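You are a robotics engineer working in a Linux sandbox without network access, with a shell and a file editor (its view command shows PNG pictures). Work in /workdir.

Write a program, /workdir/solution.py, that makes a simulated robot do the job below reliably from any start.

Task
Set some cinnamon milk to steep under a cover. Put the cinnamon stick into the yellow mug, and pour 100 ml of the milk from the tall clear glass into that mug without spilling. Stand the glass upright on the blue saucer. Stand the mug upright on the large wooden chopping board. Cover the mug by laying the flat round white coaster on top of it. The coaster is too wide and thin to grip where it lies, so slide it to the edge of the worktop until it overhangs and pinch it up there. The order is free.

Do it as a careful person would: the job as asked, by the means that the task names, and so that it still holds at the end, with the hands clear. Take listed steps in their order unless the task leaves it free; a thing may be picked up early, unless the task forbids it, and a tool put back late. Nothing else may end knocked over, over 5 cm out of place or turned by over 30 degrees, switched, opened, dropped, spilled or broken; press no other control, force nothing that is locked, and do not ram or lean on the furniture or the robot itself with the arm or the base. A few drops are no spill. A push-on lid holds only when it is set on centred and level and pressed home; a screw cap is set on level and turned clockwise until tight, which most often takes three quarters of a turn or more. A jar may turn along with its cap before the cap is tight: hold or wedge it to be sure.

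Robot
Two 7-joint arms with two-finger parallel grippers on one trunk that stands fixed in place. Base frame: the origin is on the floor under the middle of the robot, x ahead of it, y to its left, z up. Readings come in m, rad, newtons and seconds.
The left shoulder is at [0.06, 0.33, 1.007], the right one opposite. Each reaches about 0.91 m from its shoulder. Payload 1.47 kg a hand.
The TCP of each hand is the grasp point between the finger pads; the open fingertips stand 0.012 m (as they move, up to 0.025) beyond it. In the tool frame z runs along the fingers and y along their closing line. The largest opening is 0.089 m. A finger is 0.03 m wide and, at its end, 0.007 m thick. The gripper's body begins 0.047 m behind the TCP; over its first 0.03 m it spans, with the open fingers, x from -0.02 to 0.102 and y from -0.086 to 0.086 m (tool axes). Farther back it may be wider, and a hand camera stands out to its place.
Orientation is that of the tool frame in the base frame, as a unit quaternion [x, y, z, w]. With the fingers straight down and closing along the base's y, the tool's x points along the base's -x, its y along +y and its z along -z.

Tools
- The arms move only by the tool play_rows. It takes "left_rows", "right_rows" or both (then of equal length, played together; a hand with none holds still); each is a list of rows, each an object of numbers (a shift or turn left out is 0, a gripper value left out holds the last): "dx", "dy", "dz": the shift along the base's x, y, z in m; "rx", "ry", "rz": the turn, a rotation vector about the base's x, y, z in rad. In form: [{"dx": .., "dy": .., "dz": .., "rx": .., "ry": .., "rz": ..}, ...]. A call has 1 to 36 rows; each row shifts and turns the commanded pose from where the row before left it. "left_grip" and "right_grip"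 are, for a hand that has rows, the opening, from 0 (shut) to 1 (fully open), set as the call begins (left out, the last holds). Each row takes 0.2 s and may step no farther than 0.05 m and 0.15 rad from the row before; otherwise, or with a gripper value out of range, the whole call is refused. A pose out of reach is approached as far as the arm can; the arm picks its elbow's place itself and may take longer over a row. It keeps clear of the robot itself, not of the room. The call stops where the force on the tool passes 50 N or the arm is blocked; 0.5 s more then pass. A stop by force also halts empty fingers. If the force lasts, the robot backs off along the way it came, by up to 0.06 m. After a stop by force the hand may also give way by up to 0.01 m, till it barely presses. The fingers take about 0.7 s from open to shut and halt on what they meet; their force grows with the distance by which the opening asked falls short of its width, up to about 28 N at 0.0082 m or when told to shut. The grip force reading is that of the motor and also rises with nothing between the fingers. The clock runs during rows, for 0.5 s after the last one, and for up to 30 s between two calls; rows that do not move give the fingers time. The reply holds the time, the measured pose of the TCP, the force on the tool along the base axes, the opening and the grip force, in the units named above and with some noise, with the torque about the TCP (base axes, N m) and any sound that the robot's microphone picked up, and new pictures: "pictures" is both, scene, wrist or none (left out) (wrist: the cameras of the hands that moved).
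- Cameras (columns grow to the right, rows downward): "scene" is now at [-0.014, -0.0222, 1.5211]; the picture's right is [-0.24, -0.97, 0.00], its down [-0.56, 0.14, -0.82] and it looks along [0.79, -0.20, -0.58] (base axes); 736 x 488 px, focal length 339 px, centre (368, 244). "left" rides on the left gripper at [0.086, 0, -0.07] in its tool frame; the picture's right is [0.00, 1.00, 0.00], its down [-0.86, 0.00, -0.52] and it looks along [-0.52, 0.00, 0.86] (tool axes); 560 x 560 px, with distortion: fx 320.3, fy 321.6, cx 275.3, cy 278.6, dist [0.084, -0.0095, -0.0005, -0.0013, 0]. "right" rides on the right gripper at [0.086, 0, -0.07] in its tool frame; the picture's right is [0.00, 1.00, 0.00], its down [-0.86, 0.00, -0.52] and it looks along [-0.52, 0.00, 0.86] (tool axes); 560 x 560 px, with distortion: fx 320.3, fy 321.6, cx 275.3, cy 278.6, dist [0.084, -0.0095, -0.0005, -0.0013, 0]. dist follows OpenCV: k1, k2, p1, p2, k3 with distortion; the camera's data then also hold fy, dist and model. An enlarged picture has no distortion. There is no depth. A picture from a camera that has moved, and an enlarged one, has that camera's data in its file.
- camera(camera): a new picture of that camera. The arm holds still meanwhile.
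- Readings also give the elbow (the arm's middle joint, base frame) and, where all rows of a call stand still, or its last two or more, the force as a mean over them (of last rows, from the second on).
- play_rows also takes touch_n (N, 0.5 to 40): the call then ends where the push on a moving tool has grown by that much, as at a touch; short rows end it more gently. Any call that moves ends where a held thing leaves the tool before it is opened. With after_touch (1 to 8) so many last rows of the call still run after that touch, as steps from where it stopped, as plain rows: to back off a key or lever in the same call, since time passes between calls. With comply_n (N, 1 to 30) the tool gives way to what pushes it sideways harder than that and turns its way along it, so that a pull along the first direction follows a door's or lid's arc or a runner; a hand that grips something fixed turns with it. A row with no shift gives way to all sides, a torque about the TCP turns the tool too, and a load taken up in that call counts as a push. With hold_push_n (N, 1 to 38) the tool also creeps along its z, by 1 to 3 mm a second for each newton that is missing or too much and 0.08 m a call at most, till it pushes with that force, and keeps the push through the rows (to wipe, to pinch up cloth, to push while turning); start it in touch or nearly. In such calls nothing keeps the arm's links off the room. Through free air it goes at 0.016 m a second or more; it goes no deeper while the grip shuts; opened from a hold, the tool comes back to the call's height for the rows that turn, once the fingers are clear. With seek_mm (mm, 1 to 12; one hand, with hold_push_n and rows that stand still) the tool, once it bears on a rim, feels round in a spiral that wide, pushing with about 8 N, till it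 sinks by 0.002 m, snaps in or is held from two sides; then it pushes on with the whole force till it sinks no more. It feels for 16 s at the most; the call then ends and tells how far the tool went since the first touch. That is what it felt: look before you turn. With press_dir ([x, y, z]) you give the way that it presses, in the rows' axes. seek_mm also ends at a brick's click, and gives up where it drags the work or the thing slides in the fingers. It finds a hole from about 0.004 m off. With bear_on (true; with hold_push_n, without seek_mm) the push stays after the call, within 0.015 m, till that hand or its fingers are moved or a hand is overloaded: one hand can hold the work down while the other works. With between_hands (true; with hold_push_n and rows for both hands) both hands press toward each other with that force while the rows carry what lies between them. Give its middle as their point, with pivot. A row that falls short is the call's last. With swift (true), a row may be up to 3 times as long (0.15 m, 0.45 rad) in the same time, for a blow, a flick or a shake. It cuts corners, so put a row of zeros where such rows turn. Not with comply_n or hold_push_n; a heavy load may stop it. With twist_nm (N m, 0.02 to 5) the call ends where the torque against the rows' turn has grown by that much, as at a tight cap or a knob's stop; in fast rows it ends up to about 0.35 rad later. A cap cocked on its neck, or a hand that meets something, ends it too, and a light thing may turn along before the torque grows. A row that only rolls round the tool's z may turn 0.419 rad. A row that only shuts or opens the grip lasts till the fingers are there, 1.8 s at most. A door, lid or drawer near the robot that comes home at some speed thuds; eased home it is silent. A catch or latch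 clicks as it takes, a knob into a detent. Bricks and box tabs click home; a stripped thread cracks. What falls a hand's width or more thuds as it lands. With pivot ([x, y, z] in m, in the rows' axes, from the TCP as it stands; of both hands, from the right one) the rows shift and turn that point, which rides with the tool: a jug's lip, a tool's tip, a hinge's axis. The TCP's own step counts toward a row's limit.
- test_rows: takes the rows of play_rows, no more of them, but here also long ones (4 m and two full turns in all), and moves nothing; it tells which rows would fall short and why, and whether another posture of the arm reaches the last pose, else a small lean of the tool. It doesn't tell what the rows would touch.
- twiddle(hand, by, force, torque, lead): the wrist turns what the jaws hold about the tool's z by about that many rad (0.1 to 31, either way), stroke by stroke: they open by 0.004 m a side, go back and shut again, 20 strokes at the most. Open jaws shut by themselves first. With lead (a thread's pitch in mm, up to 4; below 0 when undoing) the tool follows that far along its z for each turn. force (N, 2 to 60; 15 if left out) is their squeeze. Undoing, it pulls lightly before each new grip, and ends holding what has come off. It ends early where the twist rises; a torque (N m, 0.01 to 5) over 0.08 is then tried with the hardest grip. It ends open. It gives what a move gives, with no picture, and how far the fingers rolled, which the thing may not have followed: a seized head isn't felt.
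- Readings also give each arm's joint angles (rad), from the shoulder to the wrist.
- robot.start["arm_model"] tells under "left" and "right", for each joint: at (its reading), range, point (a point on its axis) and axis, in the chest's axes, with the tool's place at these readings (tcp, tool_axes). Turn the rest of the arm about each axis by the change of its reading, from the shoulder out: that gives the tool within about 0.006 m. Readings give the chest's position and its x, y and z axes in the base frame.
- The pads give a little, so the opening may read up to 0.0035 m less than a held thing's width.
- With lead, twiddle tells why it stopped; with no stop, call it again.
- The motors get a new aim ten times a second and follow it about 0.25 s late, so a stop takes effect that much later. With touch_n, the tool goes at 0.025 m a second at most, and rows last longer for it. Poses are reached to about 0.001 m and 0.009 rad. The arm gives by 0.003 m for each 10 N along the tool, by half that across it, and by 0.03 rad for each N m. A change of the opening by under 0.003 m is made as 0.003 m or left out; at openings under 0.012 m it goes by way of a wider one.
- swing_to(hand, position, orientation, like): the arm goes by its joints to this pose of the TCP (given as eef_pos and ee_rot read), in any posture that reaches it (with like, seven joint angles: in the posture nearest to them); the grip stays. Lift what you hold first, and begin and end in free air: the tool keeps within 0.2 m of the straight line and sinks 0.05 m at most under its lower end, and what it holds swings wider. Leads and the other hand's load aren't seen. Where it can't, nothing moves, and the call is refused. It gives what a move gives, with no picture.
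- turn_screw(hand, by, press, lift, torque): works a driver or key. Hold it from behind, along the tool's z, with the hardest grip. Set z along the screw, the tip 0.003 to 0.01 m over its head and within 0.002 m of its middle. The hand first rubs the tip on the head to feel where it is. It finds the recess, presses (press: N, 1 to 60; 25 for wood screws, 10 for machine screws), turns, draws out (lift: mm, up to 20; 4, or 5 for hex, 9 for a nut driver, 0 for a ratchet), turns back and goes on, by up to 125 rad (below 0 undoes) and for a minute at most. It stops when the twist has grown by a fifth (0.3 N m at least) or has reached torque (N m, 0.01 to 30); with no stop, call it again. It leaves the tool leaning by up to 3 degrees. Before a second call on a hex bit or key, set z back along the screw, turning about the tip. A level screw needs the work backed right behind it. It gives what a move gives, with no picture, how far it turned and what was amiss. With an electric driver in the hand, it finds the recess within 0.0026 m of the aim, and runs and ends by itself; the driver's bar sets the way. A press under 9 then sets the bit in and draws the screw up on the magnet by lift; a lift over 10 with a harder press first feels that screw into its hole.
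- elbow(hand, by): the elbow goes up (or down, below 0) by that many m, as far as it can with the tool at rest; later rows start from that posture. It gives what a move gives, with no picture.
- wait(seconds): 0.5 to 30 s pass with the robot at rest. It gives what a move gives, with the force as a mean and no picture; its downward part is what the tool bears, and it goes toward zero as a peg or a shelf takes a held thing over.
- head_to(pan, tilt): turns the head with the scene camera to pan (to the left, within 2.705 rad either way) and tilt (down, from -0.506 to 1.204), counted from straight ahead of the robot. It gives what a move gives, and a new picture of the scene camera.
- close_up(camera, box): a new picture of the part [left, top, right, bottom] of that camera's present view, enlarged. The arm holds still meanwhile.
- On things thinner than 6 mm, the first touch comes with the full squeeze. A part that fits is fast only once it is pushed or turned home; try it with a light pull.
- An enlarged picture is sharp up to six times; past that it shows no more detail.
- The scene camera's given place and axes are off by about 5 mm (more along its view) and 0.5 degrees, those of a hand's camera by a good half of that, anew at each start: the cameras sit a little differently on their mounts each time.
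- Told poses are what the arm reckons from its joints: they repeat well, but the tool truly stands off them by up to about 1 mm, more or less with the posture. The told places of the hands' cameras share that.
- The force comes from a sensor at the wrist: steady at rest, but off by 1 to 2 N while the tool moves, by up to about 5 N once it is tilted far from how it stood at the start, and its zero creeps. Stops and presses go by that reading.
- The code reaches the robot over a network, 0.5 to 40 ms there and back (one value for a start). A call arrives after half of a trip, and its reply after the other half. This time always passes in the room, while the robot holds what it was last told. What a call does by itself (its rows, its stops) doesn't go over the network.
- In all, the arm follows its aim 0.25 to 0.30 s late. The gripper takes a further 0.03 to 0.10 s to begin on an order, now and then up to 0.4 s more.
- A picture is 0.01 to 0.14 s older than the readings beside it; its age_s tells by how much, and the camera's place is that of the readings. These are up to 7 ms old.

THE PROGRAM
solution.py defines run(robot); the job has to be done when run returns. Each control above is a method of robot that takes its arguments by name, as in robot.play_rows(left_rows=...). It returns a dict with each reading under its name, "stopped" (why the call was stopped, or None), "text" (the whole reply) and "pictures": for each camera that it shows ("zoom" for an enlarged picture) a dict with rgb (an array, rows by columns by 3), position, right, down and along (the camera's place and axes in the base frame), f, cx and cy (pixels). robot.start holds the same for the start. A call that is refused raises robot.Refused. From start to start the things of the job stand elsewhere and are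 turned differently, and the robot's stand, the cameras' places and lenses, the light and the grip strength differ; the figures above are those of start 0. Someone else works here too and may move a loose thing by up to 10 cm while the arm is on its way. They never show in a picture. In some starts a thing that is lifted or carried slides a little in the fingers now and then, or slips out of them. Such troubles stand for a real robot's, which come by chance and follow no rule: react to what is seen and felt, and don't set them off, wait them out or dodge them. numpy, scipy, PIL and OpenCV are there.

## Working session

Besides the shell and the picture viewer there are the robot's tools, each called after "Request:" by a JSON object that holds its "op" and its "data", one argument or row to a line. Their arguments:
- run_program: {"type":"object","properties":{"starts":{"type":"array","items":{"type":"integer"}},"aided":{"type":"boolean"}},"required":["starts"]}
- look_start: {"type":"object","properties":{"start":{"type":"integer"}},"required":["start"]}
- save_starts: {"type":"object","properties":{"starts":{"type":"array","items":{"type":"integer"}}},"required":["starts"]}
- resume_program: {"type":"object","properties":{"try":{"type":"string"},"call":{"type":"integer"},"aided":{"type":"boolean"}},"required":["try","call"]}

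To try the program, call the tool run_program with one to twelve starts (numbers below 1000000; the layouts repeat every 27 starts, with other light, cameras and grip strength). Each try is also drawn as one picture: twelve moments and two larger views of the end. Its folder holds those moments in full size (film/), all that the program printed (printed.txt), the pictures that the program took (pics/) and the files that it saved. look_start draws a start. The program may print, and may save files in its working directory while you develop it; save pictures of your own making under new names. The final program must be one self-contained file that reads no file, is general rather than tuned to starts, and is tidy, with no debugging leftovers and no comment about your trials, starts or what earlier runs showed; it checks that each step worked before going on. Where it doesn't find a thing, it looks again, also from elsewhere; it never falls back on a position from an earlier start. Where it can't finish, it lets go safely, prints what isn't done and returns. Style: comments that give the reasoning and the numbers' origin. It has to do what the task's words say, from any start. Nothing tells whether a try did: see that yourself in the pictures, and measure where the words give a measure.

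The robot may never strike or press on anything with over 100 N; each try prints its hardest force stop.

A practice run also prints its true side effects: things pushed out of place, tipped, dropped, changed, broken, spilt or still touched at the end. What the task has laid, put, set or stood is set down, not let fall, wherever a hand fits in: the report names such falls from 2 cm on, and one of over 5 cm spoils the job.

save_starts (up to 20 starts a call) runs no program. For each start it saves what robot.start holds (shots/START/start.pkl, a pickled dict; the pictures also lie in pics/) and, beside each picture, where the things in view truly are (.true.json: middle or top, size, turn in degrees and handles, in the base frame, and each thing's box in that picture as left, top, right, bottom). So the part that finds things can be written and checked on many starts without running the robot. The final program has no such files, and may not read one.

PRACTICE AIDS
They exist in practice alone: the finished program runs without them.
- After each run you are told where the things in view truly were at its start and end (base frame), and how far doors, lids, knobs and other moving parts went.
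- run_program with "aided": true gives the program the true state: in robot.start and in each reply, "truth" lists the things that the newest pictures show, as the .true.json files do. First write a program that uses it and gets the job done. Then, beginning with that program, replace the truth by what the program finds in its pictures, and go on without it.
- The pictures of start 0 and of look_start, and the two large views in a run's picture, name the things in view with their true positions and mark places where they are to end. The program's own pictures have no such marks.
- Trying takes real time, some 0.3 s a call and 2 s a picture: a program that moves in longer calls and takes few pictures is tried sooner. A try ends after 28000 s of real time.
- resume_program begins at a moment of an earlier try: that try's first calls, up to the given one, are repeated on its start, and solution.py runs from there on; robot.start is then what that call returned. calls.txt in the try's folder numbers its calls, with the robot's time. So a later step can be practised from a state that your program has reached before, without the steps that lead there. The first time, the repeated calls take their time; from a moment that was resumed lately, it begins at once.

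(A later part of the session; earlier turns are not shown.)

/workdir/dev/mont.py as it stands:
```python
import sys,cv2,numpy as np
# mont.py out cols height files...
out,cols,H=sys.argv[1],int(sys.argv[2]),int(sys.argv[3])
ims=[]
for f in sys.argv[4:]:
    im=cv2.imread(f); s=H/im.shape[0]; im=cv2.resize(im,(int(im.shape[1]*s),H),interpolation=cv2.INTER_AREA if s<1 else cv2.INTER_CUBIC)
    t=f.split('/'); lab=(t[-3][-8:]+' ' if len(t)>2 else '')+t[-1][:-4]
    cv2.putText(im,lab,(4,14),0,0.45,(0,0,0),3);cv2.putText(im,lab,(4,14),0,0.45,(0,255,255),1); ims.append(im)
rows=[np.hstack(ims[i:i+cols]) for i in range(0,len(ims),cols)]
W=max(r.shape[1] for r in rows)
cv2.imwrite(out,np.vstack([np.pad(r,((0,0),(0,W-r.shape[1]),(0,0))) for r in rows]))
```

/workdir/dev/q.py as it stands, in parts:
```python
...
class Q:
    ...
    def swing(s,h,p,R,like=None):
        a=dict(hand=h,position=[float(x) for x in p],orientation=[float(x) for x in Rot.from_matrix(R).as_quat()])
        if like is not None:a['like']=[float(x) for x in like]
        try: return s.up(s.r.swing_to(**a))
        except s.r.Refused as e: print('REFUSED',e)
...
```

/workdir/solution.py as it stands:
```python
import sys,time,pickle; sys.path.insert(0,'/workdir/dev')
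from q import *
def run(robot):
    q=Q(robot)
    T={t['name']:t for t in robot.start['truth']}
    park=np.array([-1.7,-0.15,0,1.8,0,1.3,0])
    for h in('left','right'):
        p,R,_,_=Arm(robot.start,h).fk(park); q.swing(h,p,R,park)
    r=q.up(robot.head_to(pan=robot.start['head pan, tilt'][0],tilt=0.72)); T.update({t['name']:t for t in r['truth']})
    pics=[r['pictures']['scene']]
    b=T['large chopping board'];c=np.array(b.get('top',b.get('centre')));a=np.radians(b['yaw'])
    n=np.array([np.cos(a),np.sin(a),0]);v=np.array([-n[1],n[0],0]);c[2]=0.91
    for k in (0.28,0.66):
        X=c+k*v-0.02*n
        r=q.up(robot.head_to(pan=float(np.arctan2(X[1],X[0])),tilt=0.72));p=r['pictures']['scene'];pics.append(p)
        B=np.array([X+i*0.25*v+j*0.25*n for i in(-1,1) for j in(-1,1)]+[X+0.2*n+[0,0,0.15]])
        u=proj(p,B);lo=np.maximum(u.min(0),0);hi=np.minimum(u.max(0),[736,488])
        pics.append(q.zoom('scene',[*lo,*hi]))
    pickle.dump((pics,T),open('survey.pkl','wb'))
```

Request:
{"op": "run_program", "data": {
  "starts": [2,3,4,5,6,7,8,9,10,11,12,13],
  "aided": true
}}

```text
start 2: the program ran to its end; ended at 12 s after 7 calls; force stops 0; side effects: none; picture: runs/012_start2/film.png
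truly, at the start (base frame, m): cinnamon stick middle [0.746, 0.281, 0.915], turned -75.0 degrees; yellow mug middle [0.779, 0.15, 0.956], turned 0.0 degrees; tall glass middle [0.697, 0.536, 0.98], turned 164.0 degrees; saucer middle [0.641, 0.365, 0.919], turned 89.0 degrees; large chopping board top [0.715, -0.135, 0.928], turned 0.0 degrees; coaster middle [0.602, 0.123, 0.913], turned 85.0 degrees
truly, at the end (base frame, m): cinnamon stick middle [0.746, 0.281, 0.915], turned -75.0 degrees; yellow mug middle [0.779, 0.15, 0.956], turned 0.0 degrees; tall glass middle [0.697, 0.536, 0.98], turned 164.0 degrees; saucer middle [0.641, 0.365, 0.919], turned 89.0 degrees; large chopping board top [0.715, -0.135, 0.928], turned 0.0 degrees; coaster middle [0.602, 0.123, 0.913], turned 85.0 degrees

start 3: the program ran to its end; ended at 12 s after 7 calls; force stops 0; side effects: none; picture: runs/012_start3/film.png
truly, at the start (base frame, m): cinnamon stick middle [0.532, 0.188, 0.915], turned -111.0 degrees; yellow mug middle [0.779, 0.25, 0.956], turned 0.0 degrees; tall glass middle [0.713, 0.637, 0.98], turned -170.0 degrees; saucer middle [0.533, 0.497, 0.919], turned -92.0 degrees; large chopping board top [0.715, -0.035, 0.928], turned 0.0 degrees; coaster middle [0.638, 0.257, 0.913], turned 89.0 degrees
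truly, at the end (base frame, m): cinnamon stick middle [0.532, 0.188, 0.915], turned -111.0 degrees; yellow mug middle [0.779, 0.25, 0.956], turned 0.0 degrees; tall glass middle [0.713, 0.637, 0.98], turned -170.0 degrees; saucer middle [0.533, 0.497, 0.919], turned -92.0 degrees; large chopping board top [0.715, -0.035, 0.928], turned 0.0 degrees; coaster middle [0.638, 0.257, 0.913], turned 89.0 degrees

start 4: the program ran to its end; ended at 12 s after 7 calls; force stops 0; side effects: none; picture: runs/012_start4/film.png
truly, at the start (base frame, m): cinnamon stick middle [0.634, 0.536, 0.915], turned -120.0 degrees; yellow mug middle [0.779, 0.2, 0.956], turned 0.0 degrees; tall glass middle [0.709, 0.318, 0.98], turned -64.0 degrees; saucer middle [0.57, 0.372, 0.919], turned 18.0 degrees; large chopping board top [0.715, -0.085, 0.928], turned 0.0 degrees; coaster middle [0.598, 0.181, 0.913], turned 14.0 degrees
truly, at the end (base frame, m): cinnamon stick middle [0.634, 0.536, 0.915], turned -120.0 degrees; yellow mug middle [0.779, 0.2, 0.956], turned 0.0 degrees; tall glass middle [0.709, 0.318, 0.98], turned -64.0 degrees; saucer middle [0.57, 0.372, 0.919], turned 18.0 degrees; large chopping board top [0.715, -0.085, 0.928], turned 0.0 degrees; coaster middle [0.598, 0.181, 0.913], turned 14.0 degrees

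start 5: the program ran to its end; ended at 11 s after 7 calls; force stops 1, the hardest at 50 N; side effects: top oven door is still touched; picture: runs/012_start5/film.png
truly, at the start (base frame, m): cinnamon stick middle [0.54, 0.47, 0.915], turned -61.0 degrees; yellow mug middle [0.74, 0.268, 0.956], turned -51.0 degrees; tall glass middle [0.569, 0.67, 0.98], turned -107.0 degrees; saucer middle [0.29, 0.475, 0.919], turned 177.0 degrees; large chopping board top [0.919, 0.092, 0.928], turned 45.0 degrees; coaster middle [0.622, 0.198, 0.913], turned 45.0 degrees
truly, at the end (base frame, m): cinnamon stick middle [0.54, 0.47, 0.915], turned -61.0 degrees; yellow mug middle [0.74, 0.268, 0.956], turned -51.0 degrees; tall glass middle [0.569, 0.67, 0.98], turned -107.0 degrees; saucer middle [0.29, 0.475, 0.919], turned 177.0 degrees; large chopping board top [0.919, 0.092, 0.928], turned 45.0 degrees; coaster middle [0.622, 0.198, 0.913], turned 45.0 degrees; top oven door middle [-0.022, -0.705, 1.055], turned to -0.0 degrees (shut 0.0, open 88.0)
truly, parts that move: top oven door turns from 0 (shut) to 88 (open) degrees: -0 at the start, -0 to -0 on the way, -0 at the end
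STOPPED stopped (right hand): the force on the tool passed its limit at 50 N (the readings are from after the stop); the commanded pose is now the measured one

start 6: the program ran to its end; ended at 13 s after 7 calls; force stops 0; side effects: none; picture: runs/012_start6/film.png
truly, at the start (base frame, m): cinnamon stick middle [0.711, -0.286, 0.915], turned -69.0 degrees; yellow mug middle [0.692, -0.409, 0.956], turned -45.0 degrees; tall glass middle [0.814, -0.016, 0.98], turned -87.0 degrees; saucer middle [0.755, -0.172, 0.919], turned -124.0 degrees; large chopping board top [0.446, -0.566, 0.928], turned -45.0 degrees; coaster middle [0.568, -0.231, 0.913], turned -56.0 degrees
truly, at the end (base frame, m): cinnamon stick middle [0.711, -0.286, 0.915], turned -69.0 degrees; yellow mug middle [0.692, -0.409, 0.956], turned -45.0 degrees; tall glass middle [0.814, -0.016, 0.98], turned -87.0 degrees; saucer middle [0.755, -0.172, 0.919], turned -124.0 degrees; large chopping board top [0.446, -0.566, 0.928], turned -45.0 degrees; coaster middle [0.568, -0.231, 0.913], turned -56.0 degrees

start 7: the program ran to its end; ended at 12 s after 7 calls; force stops 0; side effects: none; picture: runs/012_start7/film.png
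truly, at the start (base frame, m): cinnamon stick middle [0.503, 0.344, 0.915], turned -55.0 degrees; yellow mug middle [0.779, 0.2, 0.956], turned 0.0 degrees; tall glass middle [0.737, 0.464, 0.98], turned 88.0 degrees; saucer middle [0.58, 0.502, 0.919], turned 3.0 degrees; large chopping board top [0.715, -0.085, 0.928], turned 0.0 degrees; coaster middle [0.554, 0.184, 0.913], turned 144.0 degrees
truly, at the end (base frame, m): cinnamon stick middle [0.503, 0.344, 0.915], turned -55.0 degrees; yellow mug middle [0.779, 0.2, 0.956], turned 0.0 degrees; tall glass middle [0.737, 0.464, 0.98], turned 88.0 degrees; saucer middle [0.58, 0.502, 0.919], turned 3.0 degrees; large chopping board top [0.715, -0.085, 0.928], turned 0.0 degrees; coaster middle [0.554, 0.184, 0.913], turned 144.0 degrees

start 8: the program ran to its end; ended at 12 s after 7 calls; force stops 0; side effects: none; picture: runs/012_start8/film.png
truly, at the start (base frame, m): cinnamon stick middle [0.689, 0.166, 0.915], turned 107.0 degrees; yellow mug middle [0.713, 0.329, 0.956], turned 87.0 degrees; tall glass middle [0.709, 0.621, 0.98], turned -25.0 degrees; saucer middle [0.547, 0.577, 0.919], turned 136.0 degrees; large chopping board top [0.715, -0.085, 0.928], turned 0.0 degrees; coaster middle [0.582, 0.248, 0.913], turned -96.0 degrees
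truly, at the end (base frame, m): cinnamon stick middle [0.689, 0.166, 0.915], turned 107.0 degrees; yellow mug middle [0.713, 0.329, 0.956], turned 87.0 degrees; tall glass middle [0.709, 0.621, 0.98], turned -25.0 degrees; saucer middle [0.547, 0.577, 0.919], turned 136.0 degrees; large chopping board top [0.715, -0.085, 0.928], turned 0.0 degrees; coaster middle [0.582, 0.248, 0.913], turned -96.0 degrees

start 9: the program ran to its end; ended at 7 s after 7 calls; force stops 0; side effects: none; picture: runs/012_start9/film.png
truly, at the start (base frame, m): cinnamon stick middle [0.654, 0.327, 0.915], turned 146.0 degrees; yellow mug middle [0.779, 0.2, 0.956], turned 0.0 degrees; tall glass middle [0.63, 0.449, 0.98], turned 127.0 degrees; saucer middle [0.672, 0.613, 0.919], turned -152.0 degrees; large chopping board top [0.715, -0.085, 0.928], turned 0.0 degrees; coaster middle [0.559, 0.194, 0.913], turned 148.0 degrees
truly, at the end (base frame, m): cinnamon stick middle [0.654, 0.327, 0.915], turned 146.0 degrees; yellow mug middle [0.779, 0.2, 0.956], turned 0.0 degrees; tall glass middle [0.63, 0.449, 0.98], turned 127.0 degrees; saucer middle [0.672, 0.613, 0.919], turned -152.0 degrees; large chopping board top [0.715, -0.085, 0.928], turned 0.0 degrees; coaster middle [0.559, 0.194, 0.913], turned 148.0 degrees
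REFUSED it found no way there; nothing moved

start 10: the program ran to its end; ended at 10 s after 7 calls; force stops 1, the hardest at 50 N; side effects: top oven door is still touched; picture: runs/012_start10/film.png
truly, at the start (base frame, m): cinnamon stick middle [0.635, 0.372, 0.915], turned 96.0 degrees; yellow mug middle [0.763, 0.338, 0.956], turned 45.0 degrees; tall glass middle [0.559, 0.665, 0.98], turned -82.0 degrees; saucer middle [0.323, 0.462, 0.919], turned -65.0 degrees; large chopping board top [0.919, 0.092, 0.928], turned 45.0 degrees; coaster middle [0.614, 0.185, 0.913], turned 49.0 degrees
truly, at the end (base frame, m): cinnamon stick middle [0.635, 0.372, 0.915], turned 96.0 degrees; yellow mug middle [0.763, 0.338, 0.956], turned 45.0 degrees; tall glass middle [0.559, 0.665, 0.98], turned -82.0 degrees; saucer middle [0.323, 0.462, 0.919], turned -65.0 degrees; large chopping board top [0.919, 0.092, 0.928], turned 45.0 degrees; coaster middle [0.614, 0.185, 0.913], turned 49.0 degrees; top oven door middle [-0.022, -0.705, 1.055], turned to -0.0 degrees (shut 0.0, open 88.0)
truly, parts that move: top oven door turns from 0 (shut) to 88 (open) degrees: -0 at the start, -0 to -0 on the way, -0 at the end
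STOPPED stopped (right hand): the force on the tool passed its limit at 50 N (the readings are from after the stop); the commanded pose is now the measured one

start 11: the program ran to its end; ended at 12 s after 7 calls; force stops 0; side effects: none; picture: runs/012_start11/film.png
truly, at the start (base frame, m): cinnamon stick middle [0.586, 0.539, 0.915], turned -116.0 degrees; yellow mug middle [0.779, 0.2, 0.956], turned 0.0 degrees; tall glass middle [0.686, 0.559, 0.98], turned 54.0 degrees; saucer middle [0.531, 0.359, 0.919], turned -2.0 degrees; large chopping board top [0.715, -0.085, 0.928], turned 0.0 degrees; coaster middle [0.631, 0.193, 0.913], turned 82.0 degrees
truly, at the end (base frame, m): cinnamon stick middle [0.586, 0.539, 0.915], turned -116.0 degrees; yellow mug middle [0.779, 0.2, 0.956], turned 0.0 degrees; tall glass middle [0.686, 0.559, 0.98], turned 54.0 degrees; saucer middle [0.531, 0.359, 0.919], turned -2.0 degrees; large chopping board top [0.715, -0.085, 0.928], turned 0.0 degrees; coaster middle [0.631, 0.193, 0.913], turned 82.0 degrees

start 12: the program ran to its end; ended at 11 s after 7 calls; force stops 1, the hardest at 50 N; side effects: top oven door is still touched; picture: runs/012_start12/film.png
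truly, at the start (base frame, m): cinnamon stick middle [0.521, 0.458, 0.915], turned 104.0 degrees; yellow mug middle [0.763, 0.338, 0.956], turned 45.0 degrees; tall glass middle [0.465, 0.608, 0.98], turned 101.0 degrees; saucer middle [0.327, 0.476, 0.919], turned -159.0 degrees; large chopping board top [0.919, 0.092, 0.928], turned 45.0 degrees; coaster middle [0.639, 0.168, 0.913], turned 33.0 degrees
truly, at the end (base frame, m): cinnamon stick middle [0.521, 0.458, 0.915], turned 104.0 degrees; yellow mug middle [0.763, 0.338, 0.956], turned 45.0 degrees; tall glass middle [0.465, 0.608, 0.98], turned 101.0 degrees; saucer middle [0.327, 0.476, 0.919], turned -159.0 degrees; large chopping board top [0.919, 0.092, 0.928], turned 45.0 degrees; coaster middle [0.639, 0.168, 0.913], turned 33.0 degrees; top oven door middle [-0.022, -0.705, 1.055], turned to -0.0 degrees (shut 0.0, open 88.0)
truly, parts that move: top oven door turns from 0 (shut) to 88 (open) degrees: -0 at the start, -0 to -0 on the way, -0 at the end
STOPPED stopped (right hand): the force on the tool passed its limit at 50 N (the readings are from after the stop); the commanded pose is now the measured one

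start 13: the program ran to its end; ended at 11 s after 7 calls; force stops 0; side effects: none; picture: runs/012_start13/film.png
truly, at the start (base frame, m): cinnamon stick middle [0.681, 0.236, 0.915], turned -73.0 degrees; yellow mug middle [0.779, 0.2, 0.956], turned 0.0 degrees; tall glass middle [0.715, 0.612, 0.98], turned -10.0 degrees; saucer middle [0.536, 0.549, 0.919], turned -63.0 degrees; large chopping board top [0.715, -0.085, 0.928], turned 0.0 degrees; coaster middle [0.56, 0.182, 0.913], turned -74.0 degrees
truly, at the end (base frame, m): cinnamon stick middle [0.681, 0.236, 0.915], turned -73.0 degrees; yellow mug middle [0.779, 0.2, 0.956], turned 0.0 degrees; tall glass middle [0.715, 0.612, 0.98], turned -10.0 degrees; saucer middle [0.536, 0.549, 0.919], turned -63.0 degrees; large chopping board top [0.715, -0.085, 0.928], turned 0.0 degrees; coaster middle [0.56, 0.182, 0.913], turned -74.0 degrees
```

```bash
cd /workdir; python3 - <<'E'
s=open('solution.py').read()
s=s.replace("""    park=np.array([-1.7,-0.15,0,1.8,0,1.3,0])
    for h in('left','right'):
""","""    yaw=np.radians(T['large chopping board']['yaw']) if 'large chopping board' in T else 0
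    for h in('left','right'):
        park=np.array([-1.15+(-yaw if h=='left' else yaw),-0.3,0,1.8,0,1.45,0])
""")
s=s.replace("q.swing(h,p,R,park)","q.swing(h,p,R,park) or print(h,robot.start[h+'_joint angles'])")
open('solution.py','w').write(s)
E
python3 dev/mont.py v/a.png 3 400 $(for s in 5 10 6; do ls runs/012_start$s/pics/*scene.png | sed -n 2p; ls runs/012_start$s/pics/*zoom.png; done)
```

```text
(no output)
```

Request:
{"op": "run_program", "data": {
  "starts": [9,14,15,16,17,18,19,20,21,22,23,26],
  "aided": true
}}

```text
start 9: the program ran to its end; ended at 11 s after 7 calls; force stops 0; side effects: none; picture: runs/013_start9/film.png
truly, at the start (base frame, m): cinnamon stick middle [0.654, 0.327, 0.915], turned 146.0 degrees; yellow mug middle [0.779, 0.2, 0.956], turned 0.0 degrees; tall glass middle [0.63, 0.449, 0.98], turned 127.0 degrees; saucer middle [0.672, 0.613, 0.919], turned -152.0 degrees; large chopping board top [0.715, -0.085, 0.928], turned 0.0 degrees; coaster middle [0.559, 0.194, 0.913], turned 148.0 degrees
truly, at the end (base frame, m): cinnamon stick middle [0.654, 0.327, 0.915], turned 146.0 degrees; yellow mug middle [0.779, 0.2, 0.956], turned 0.0 degrees; tall glass middle [0.63, 0.449, 0.98], turned 127.0 degrees; saucer middle [0.672, 0.613, 0.919], turned -152.0 degrees; large chopping board top [0.715, -0.085, 0.928], turned 0.0 degrees; coaster middle [0.559, 0.194, 0.913], turned 148.0 degrees

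start 14: the program ran to its end; ended at 10 s after 7 calls; force stops 0; side effects: none; picture: runs/013_start14/film.png
truly, at the start (base frame, m): cinnamon stick middle [0.551, 0.562, 0.915], turned -6.0 degrees; yellow mug middle [0.779, 0.25, 0.956], turned 0.0 degrees; tall glass middle [0.709, 0.491, 0.98], turned -23.0 degrees; saucer middle [0.601, 0.683, 0.919], turned 17.0 degrees; large chopping board top [0.715, -0.035, 0.928], turned 0.0 degrees; coaster middle [0.62, 0.255, 0.913], turned 164.0 degrees
truly, at the end (base frame, m): cinnamon stick middle [0.551, 0.562, 0.915], turned -6.0 degrees; yellow mug middle [0.779, 0.25, 0.956], turned 0.0 degrees; tall glass middle [0.709, 0.491, 0.98], turned -23.0 degrees; saucer middle [0.601, 0.683, 0.919], turned 17.0 degrees; large chopping board top [0.715, -0.035, 0.928], turned 0.0 degrees; coaster middle [0.62, 0.255, 0.913], turned 164.0 degrees

start 15: the program ran to its end; ended at 11 s after 7 calls; force stops 0; side effects: none; picture: runs/013_start15/film.png
truly, at the start (base frame, m): cinnamon stick middle [0.737, 0.481, 0.915], turned -139.0 degrees; yellow mug middle [0.724, 0.273, 0.956], turned 73.0 degrees; tall glass middle [0.66, 0.592, 0.98], turned -92.0 degrees; saucer middle [0.576, 0.442, 0.919], turned 69.0 degrees; large chopping board top [0.715, -0.035, 0.928], turned 0.0 degrees; coaster middle [0.53, 0.237, 0.913], turned -79.0 degrees
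truly, at the end (base frame, m): cinnamon stick middle [0.737, 0.481, 0.915], turned -139.0 degrees; yellow mug middle [0.724, 0.273, 0.956], turned 73.0 degrees; tall glass middle [0.66, 0.592, 0.98], turned -92.0 degrees; saucer middle [0.576, 0.442, 0.919], turned 69.0 degrees; large chopping board top [0.715, -0.035, 0.928], turned 0.0 degrees; coaster middle [0.53, 0.237, 0.913], turned -79.0 degrees

start 16: the program ran to its end; ended at 10 s after 7 calls; force stops 0; side effects: none; picture: runs/013_start16/film.png
truly, at the start (base frame, m): cinnamon stick middle [0.736, 0.354, 0.915], turned 6.0 degrees; yellow mug middle [0.779, 0.25, 0.956], turned 0.0 degrees; tall glass middle [0.596, 0.473, 0.98], turned 102.0 degrees; saucer middle [0.676, 0.643, 0.919], turned -163.0 degrees; large chopping board top [0.715, -0.035, 0.928], turned 0.0 degrees; coaster middle [0.539, 0.23, 0.913], turned 15.0 degrees
truly, at the end (base frame, m): cinnamon stick middle [0.736, 0.354, 0.915], turned 6.0 degrees; yellow mug middle [0.779, 0.25, 0.956], turned 0.0 degrees; tall glass middle [0.596, 0.473, 0.98], turned 102.0 degrees; saucer middle [0.676, 0.643, 0.919], turned -163.0 degrees; large chopping board top [0.715, -0.035, 0.928], turned 0.0 degrees; coaster middle [0.539, 0.23, 0.913], turned 15.0 degrees

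start 17: the program ran to its end; ended at 11 s after 7 calls; force stops 0; side effects: none; picture: runs/013_start17/film.png
truly, at the start (base frame, m): cinnamon stick middle [0.55, 0.416, 0.915], turned 147.0 degrees; yellow mug middle [0.763, 0.338, 0.956], turned 45.0 degrees; tall glass middle [0.521, 0.665, 0.98], turned 120.0 degrees; saucer middle [0.39, 0.377, 0.919], turned -46.0 degrees; large chopping board top [0.919, 0.092, 0.928], turned 45.0 degrees; coaster middle [0.596, 0.21, 0.913], turned -73.0 degrees
truly, at the end (base frame, m): cinnamon stick middle [0.55, 0.416, 0.915], turned 147.0 degrees; yellow mug middle [0.763, 0.338, 0.956], turned 45.0 degrees; tall glass middle [0.521, 0.665, 0.98], turned 120.0 degrees; saucer middle [0.39, 0.377, 0.919], turned -46.0 degrees; large chopping board top [0.919, 0.092, 0.928], turned 45.0 degrees; coaster middle [0.596, 0.21, 0.913], turned -73.0 degrees

start 18: the program ran to its end; ended at 11 s after 7 calls; force stops 0; side effects: none; picture: runs/013_start18/film.png
truly, at the start (base frame, m): cinnamon stick middle [0.724, -0.02, 0.915], turned -152.0 degrees; yellow mug middle [0.73, -0.331, 0.956], turned -81.0 degrees; tall glass middle [0.713, -0.16, 0.98], turned 20.0 degrees; saucer middle [0.56, -0.009, 0.919], turned 117.0 degrees; coaster middle [0.582, -0.274, 0.913], turned 6.0 degrees
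truly, at the end (base frame, m): cinnamon stick middle [0.724, -0.02, 0.915], turned -152.0 degrees; yellow mug middle [0.73, -0.331, 0.956], turned -81.0 degrees; tall glass middle [0.713, -0.16, 0.98], turned 20.0 degrees; saucer middle [0.56, -0.009, 0.919], turned 117.0 degrees; large chopping board top [0.715, -0.585, 0.928], turned 0.0 degrees; coaster middle [0.582, -0.274, 0.913], turned 6.0 degrees

start 19: the program ran to its end; ended at 10 s after 7 calls; force stops 0; side effects: none; picture: runs/013_start19/film.png
truly, at the start (base frame, m): cinnamon stick middle [0.677, 0.446, 0.915], turned -91.0 degrees; yellow mug middle [0.726, 0.274, 0.956], turned -103.0 degrees; tall glass middle [0.617, 0.465, 0.98], turned -112.0 degrees; saucer middle [0.614, 0.627, 0.919], turned -109.0 degrees; large chopping board top [0.715, -0.035, 0.928], turned 0.0 degrees; coaster middle [0.553, 0.232, 0.913], turned -152.0 degrees
truly, at the end (base frame, m): cinnamon stick middle [0.677, 0.446, 0.915], turned -91.0 degrees; yellow mug middle [0.726, 0.274, 0.956], turned -103.0 degrees; tall glass middle [0.617, 0.465, 0.98], turned -112.0 degrees; saucer middle [0.614, 0.627, 0.919], turned -109.0 degrees; large chopping board top [0.715, -0.035, 0.928], turned 0.0 degrees; coaster middle [0.553, 0.232, 0.913], turned -152.0 degrees

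start 20: the program ran to its end; ended at 11 s after 7 calls; force stops 0; side effects: none; picture: runs/013_start20/film.png
truly, at the start (base frame, m): cinnamon stick middle [0.56, 0.326, 0.915], turned -172.0 degrees; yellow mug middle [0.779, 0.2, 0.956], turned 0.0 degrees; tall glass middle [0.696, 0.549, 0.98], turned -180.0 degrees; saucer middle [0.555, 0.484, 0.919], turned -51.0 degrees; large chopping board top [0.715, -0.085, 0.928], turned 0.0 degrees; coaster middle [0.613, 0.187, 0.913], turned -144.0 degrees
truly, at the end (base frame, m): cinnamon stick middle [0.56, 0.326, 0.915], turned -172.0 degrees; yellow mug middle [0.779, 0.2, 0.956], turned 0.0 degrees; tall glass middle [0.696, 0.549, 0.98], turned -180.0 degrees; saucer middle [0.555, 0.484, 0.919], turned -51.0 degrees; large chopping board top [0.715, -0.085, 0.928], turned 0.0 degrees; coaster middle [0.613, 0.187, 0.913], turned -144.0 degrees

start 21: the program ran to its end; ended at 11 s after 7 calls; force stops 0; side effects: none; picture: runs/013_start21/film.png
truly, at the start (base frame, m): cinnamon stick middle [0.535, -0.081, 0.915], turned -32.0 degrees; yellow mug middle [0.779, -0.3, 0.956], turned 0.0 degrees; tall glass middle [0.631, -0.097, 0.98], turned -19.0 degrees; saucer middle [0.701, 0.116, 0.919], turned 94.0 degrees; large chopping board top [0.715, -0.585, 0.928], turned 0.0 degrees; coaster middle [0.601, -0.281, 0.913], turned -120.0 degrees
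truly, at the end (base frame, m): cinnamon stick middle [0.535, -0.081, 0.915], turned -32.0 degrees; yellow mug middle [0.779, -0.3, 0.956], turned 0.0 degrees; tall glass middle [0.631, -0.097, 0.98], turned -19.0 degrees; saucer middle [0.701, 0.116, 0.919], turned 94.0 degrees; large chopping board top [0.715, -0.585, 0.928], turned 0.0 degrees; coaster middle [0.601, -0.281, 0.913], turned -120.0 degrees

start 22: the program ran to its end; ended at 10 s after 7 calls; force stops 0; side effects: none; picture: runs/013_start22/film.png
truly, at the start (base frame, m): cinnamon stick middle [0.507, 0.486, 0.915], turned -163.0 degrees; yellow mug middle [0.779, 0.25, 0.956], turned 0.0 degrees; tall glass middle [0.661, 0.624, 0.98], turned -150.0 degrees; saucer middle [0.675, 0.48, 0.919], turned -156.0 degrees; large chopping board top [0.715, -0.035, 0.928], turned 0.0 degrees; coaster middle [0.566, 0.226, 0.913], turned -71.0 degrees
truly, at the end (base frame, m): cinnamon stick middle [0.507, 0.486, 0.915], turned -163.0 degrees; yellow mug middle [0.779, 0.25, 0.956], turned 0.0 degrees; tall glass middle [0.661, 0.624, 0.98], turned -150.0 degrees; saucer middle [0.675, 0.48, 0.919], turned -156.0 degrees; large chopping board top [0.715, -0.035, 0.928], turned 0.0 degrees; coaster middle [0.566, 0.226, 0.913], turned -71.0 degrees

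start 23: the program ran to its end; ended at 11 s after 7 calls; force stops 0; side effects: none; picture: runs/013_start23/film.png
truly, at the start (base frame, m): cinnamon stick middle [0.662, -0.195, 0.915], turned 4.0 degrees; yellow mug middle [0.779, -0.3, 0.956], turned 0.0 degrees; tall glass middle [0.565, 0.0, 0.98], turned 101.0 degrees; saucer middle [0.631, 0.138, 0.919], turned -149.0 degrees; large chopping board top [0.715, -0.585, 0.928], turned 0.0 degrees; coaster middle [0.526, -0.297, 0.913], turned -174.0 degrees
truly, at the end (base frame, m): cinnamon stick middle [0.662, -0.195, 0.915], turned 4.0 degrees; yellow mug middle [0.779, -0.3, 0.956], turned 0.0 degrees; tall glass middle [0.565, 0.0, 0.98], turned 101.0 degrees; saucer middle [0.631, 0.138, 0.919], turned -149.0 degrees; large chopping board top [0.715, -0.585, 0.928], turned 0.0 degrees; coaster middle [0.526, -0.297, 0.913], turned -174.0 degrees

start 26: the program ran to its end; ended at 11 s after 7 calls; force stops 0; side effects: none; picture: runs/013_start26/film.png
truly, at the start (base frame, m): cinnamon stick middle [0.488, 0.246, 0.915], turned 21.0 degrees; yellow mug middle [0.708, 0.327, 0.956], turned -45.0 degrees; tall glass middle [0.557, 0.672, 0.98], turned 44.0 degrees; saucer middle [0.431, 0.361, 0.919], turned -47.0 degrees; large chopping board top [0.919, 0.092, 0.928], turned 45.0 degrees; coaster middle [0.618, 0.174, 0.913], turned -16.0 degrees
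truly, at the end (base frame, m): cinnamon stick middle [0.488, 0.246, 0.915], turned 21.0 degrees; yellow mug middle [0.708, 0.327, 0.956], turned -45.0 degrees; tall glass middle [0.557, 0.672, 0.98], turned 44.0 degrees; saucer middle [0.431, 0.361, 0.919], turned -47.0 degrees; large chopping board top [0.919, 0.092, 0.928], turned 45.0 degrees; coaster middle [0.618, 0.174, 0.913], turned -16.0 degrees
```

View /workdir/v/a.png

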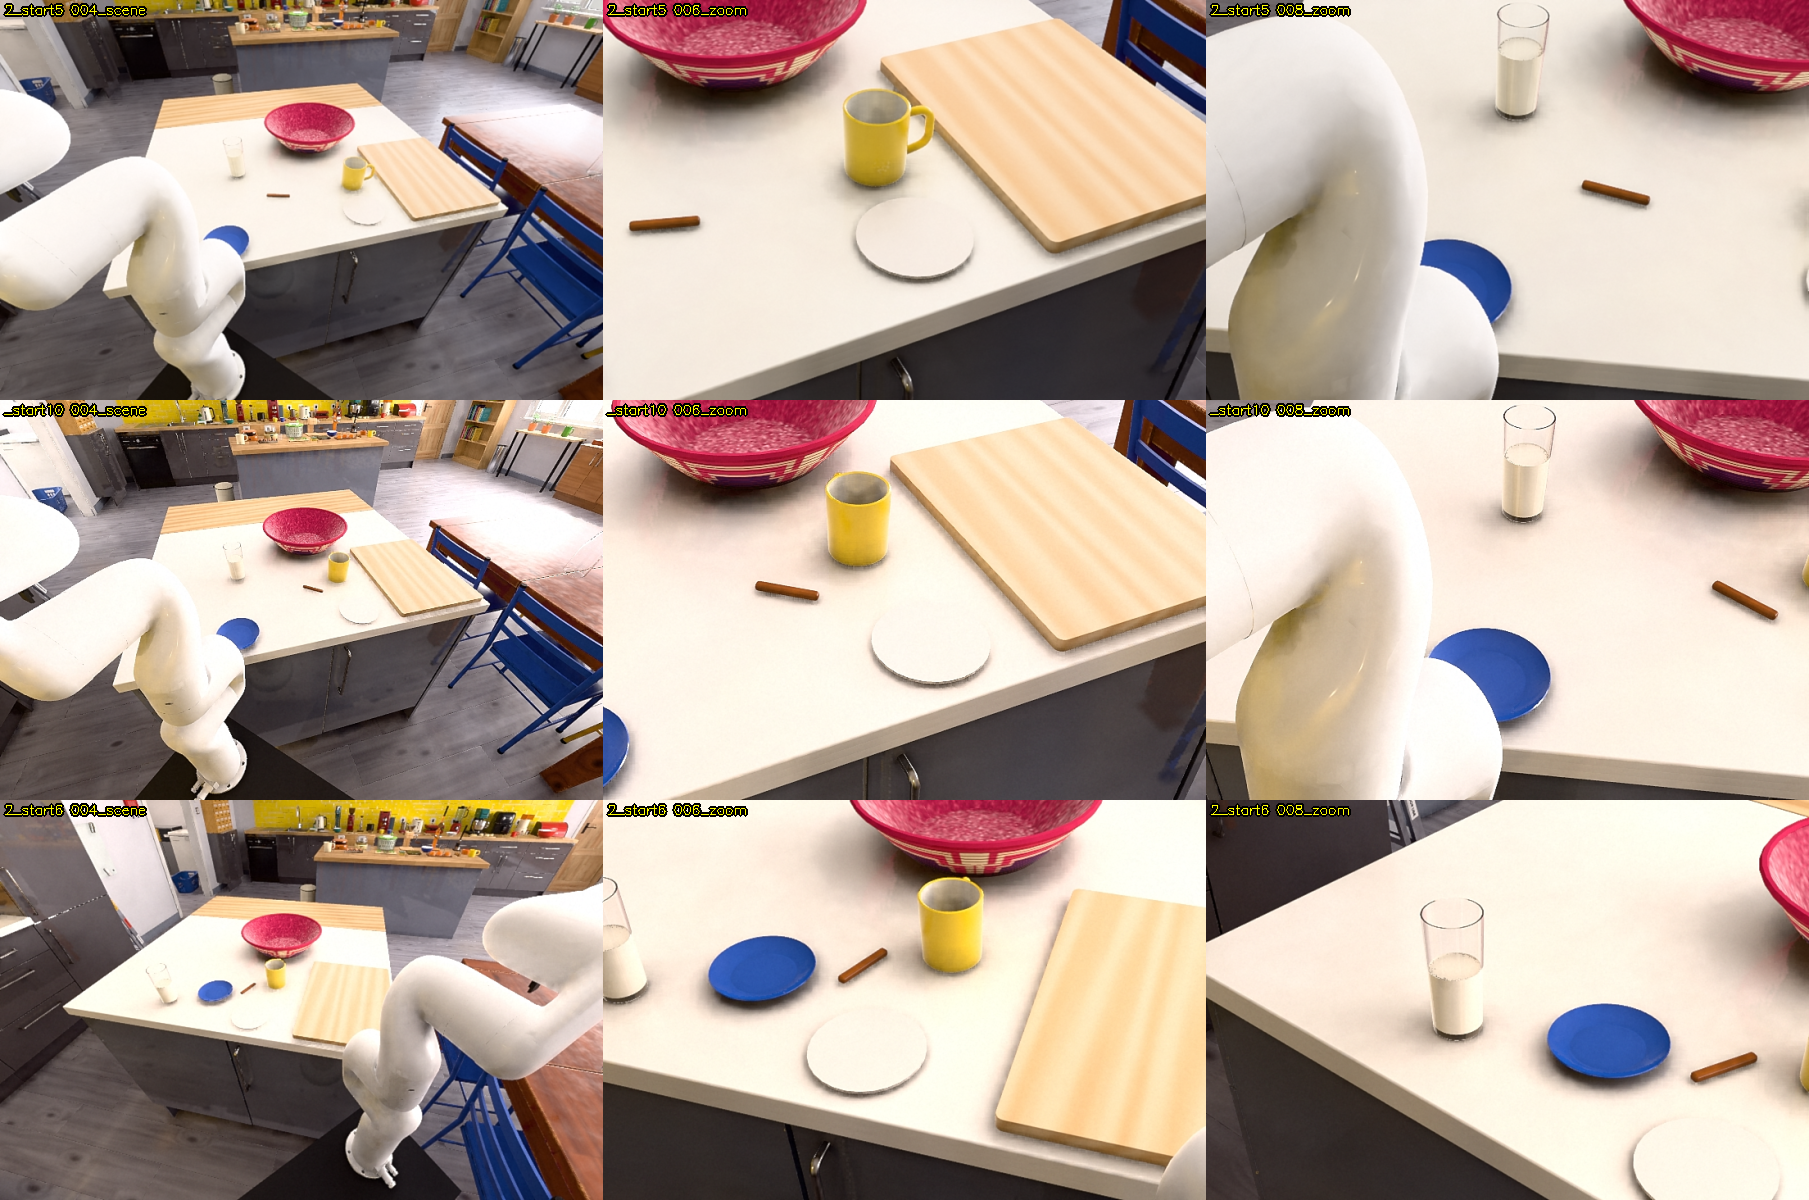

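```bash
cd /workdir; ls; ls dev; wc -l dev/*; ls runs | tail -20; cat dev/kin0.py; cat dev/q.py
```

```text
dev
pics
runs
shots
solution.py
start0
v
__pycache__
kin0.py
m2.py
meas.py
mont.py
q.py
      0 dev/__pycache__
     26 dev/kin0.py
      8 dev/m2.py
     25 dev/meas.py
     11 dev/mont.py
     72 dev/q.py
    142 total
012_start2
012_start3
012_start4
012_start5
012_start6
012_start7
012_start8
012_start9
013_start14
013_start15
013_start16
013_start17
013_start18
013_start19
013_start20
013_start21
013_start22
013_start23
013_start26
013_start9
import numpy as np
from scipy.spatial.transform import Rotation as Rot
def rotv(v): return Rot.from_rotvec(v).as_matrix()
def vrot(R): return Rot.from_matrix(R).as_rotvec()
class Arm:
    def __init__(s,start,h):
        m=start['arm_model'][h]
        s.P=np.array(m['point'])+np.array(start['chest position']);A=np.array(m['axis']);s.A=A/np.linalg.norm(A,axis=1)[:,None]
        s.tcp=np.array(m['tcp'])+np.array(start['chest position']);s.R=np.array(m['tool_axes']).T; s.at=np.array(m['at']); s.rng=np.array(m['range'])
    def fk(s,q):
        R=np.eye(3);t=np.zeros(3);P=[];A=[]
        for j in range(7):
            p=R@s.P[j]+t;a=R@s.A[j];P.append(p);A.append(a)
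            Rj=rotv(a*(q[j]-s.at[j]));R=Rj@R;t=Rj@(t-p)+p
        return R@s.tcp+t,R@s.R,np.array(P),np.array(A)
    def track(s,q,p,R,W=np.ones(7),n=20):
        q=np.array(q,float)
        p0,R0,_,_=s.fk(q)
        for k in range(1,n+1):
            pk=p0+(p-p0)*k/n;Rk=rotv(vrot(R@R0.T)*k/n)@R0
            for _ in range(3):
                pc,Rc,P,A=s.fk(q)
                J=np.vstack([np.cross(A,pc-P).T,A.T])*W
                e=np.r_[pk-pc,vrot(Rk@Rc.T)]
                q+=W*(J.T@np.linalg.solve(J@J.T+1e-6*np.eye(6),e))
        return q
# quick helpers for experiments
import numpy as np, cv2
from scipy.spatial.transform import Rotation as Rot
from kin0 import *
np.set_printoptions(precision=4,suppress=True,linewidth=170)
def tool(az,pitch,flip=False):
    az,pitch=np.radians(az),np.radians(pitch)
    z=np.array([np.cos(az)*np.cos(pitch),np.sin(az)*np.cos(pitch),-np.sin(pitch)])
    y=np.array([np.sin(az),-np.cos(az),0.])
    if flip: y=-y
    return np.column_stack([np.cross(y,z),y,z])
class Q:
    def __init__(s,robot):
        s.r=robot; s.s=robot.start
    def up(s,r):
        if 'time_s' in r: s.s=r
        if r.get('stopped'): print('STOPPED',r['stopped'])
        for k,v in r.items():
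            if 'reach' in k or 'sound' in k or 'short' in k: print('  NOTE',k,v)
        return r
    def pose(s,h): return np.array(s.s[h+'_eef_pos']),Rot.from_quat(s.s[h+'_ee_rot']).as_matrix()
    def q(s,h): return np.array(s.s[h+'_joint angles'])
    def line(s,h,p=None,R=None,step=0.04,turn=0.12,grip=None,still=0,**kw):
        p0,R0=s.pose(h)
        p=p0 if p is None else np.array(p,float); R=R0 if R is None else R
        d=p-p0;w=vrot(R@R0.T)
        n=max(1,int(np.ceil(max(np.linalg.norm(d)/step,np.linalg.norm(w)/turn))))
        rows=[dict(zip(('dx','dy','dz','rx','ry','rz'),map(float,np.r_[d,w]/n)))]*n+[{}]*still
        while rows:
            a={h+'_rows':rows[:36]};rows=rows[36:]
            if grip is not None:a[h+'_grip']=grip
            r=s.up(s.r.play_rows(**a,**kw))
            if r['stopped']:break
        return r
    def grip(s,h,g,n=1):
        return s.up(s.r.play_rows(**{h+'_rows':[{}]*n,h+'_grip':g}))
    def swing(s,h,p,R,like=None):
        a=dict(hand=h,position=[float(x) for x in p],orientation=[float(x) for x in Rot.from_matrix(R).as_quat()])
        if like is not None:a['like']=[float(x) for x in like]
        try: return s.up(s.r.swing_to(**a))
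        except s.r.Refused as e: print('REFUSED',e)
    def pic(s,c): return s.r.camera(camera=c)['pictures'][c]
    def zoom(s,c,box): return s.r.close_up(camera=c,box=[float(b) for b in box])['pictures']['zoom']
    def st(s,h,tag=''): print(tag,s.s['time_s'],h,s.pose(h)[0],'q',s.q(h),'F',s.s[h+'_force'],s.s.get(h+'_mean force'),'w',s.s[h+'_gripper_width'],s.s[h+'_finger_force'])
def ik(arm,p,R,seeds=30,rng=np.random.default_rng(0)):
    out=[]
    for i in range(seeds):
        q=rng.uniform(arm.rng[:,0],arm.rng[:,1])*0.7; q[3]=1.5
        for it in range(60):
            pc,Rc,P,A=arm.fk(q)
            J=np.vstack([np.cross(A,pc-P).T,A.T]);e=np.r_[p-pc,vrot(R@Rc.T)]
            if np.abs(e).max()<1e-4:break
            dq=J.T@np.linalg.solve(J@J.T+1e-3*np.eye(6),e);dq*=min(1,0.5/np.abs(dq).max())
            q=np.clip(q+dq,arm.rng[:,0]+.05,arm.rng[:,1]-.05)
        if np.abs(e).max()<1e-3: out.append((q,P))
    return out
def save(name,pic): cv2.imwrite(name+'.png',pic['rgb'][...,::-1])
def proj(pic,X):
    X=np.asarray(X,float)-pic['position']
    z=X@np.array(pic['along']);x=X@np.array(pic['right'])/z;y=X@np.array(pic['down'])/z
    if 'dist' in pic:
        k1,k2,p1,p2,k3=pic['dist'];r=x*x+y*y;g=1+r*(k1+r*(k2+r*k3))
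        x,y=x*g+2*p1*x*y+p2*(r+2*x*x),y*g+p1*(r+2*y*y)+2*p2*x*y
    return np.stack([pic['f']*x+pic['cx'],pic.get('fy',pic['f'])*y+pic['cy']],-1)
def load(path):
    import json
    d=json.load(open(path[:-4]+'.json')); d={k:(np.array(v) if isinstance(v,list) else v) for k,v in d.items()}
    d['rgb']=cv2.imread(path)[...,::-1].copy(); return d
def zoom_at(q,c,pic,X,r):
    u=proj(pic,X); h=r*pic['f']/np.linalg.norm(np.array(X)-pic['position'])
    H,W=pic['rgb'].shape[:2]
    return q.zoom(c,[max(0,u[0]-h),max(0,u[1]-h),min(W,u[0]+h),min(H,u[1]+h)])wc: dev/__pycache__: Is a directory
```

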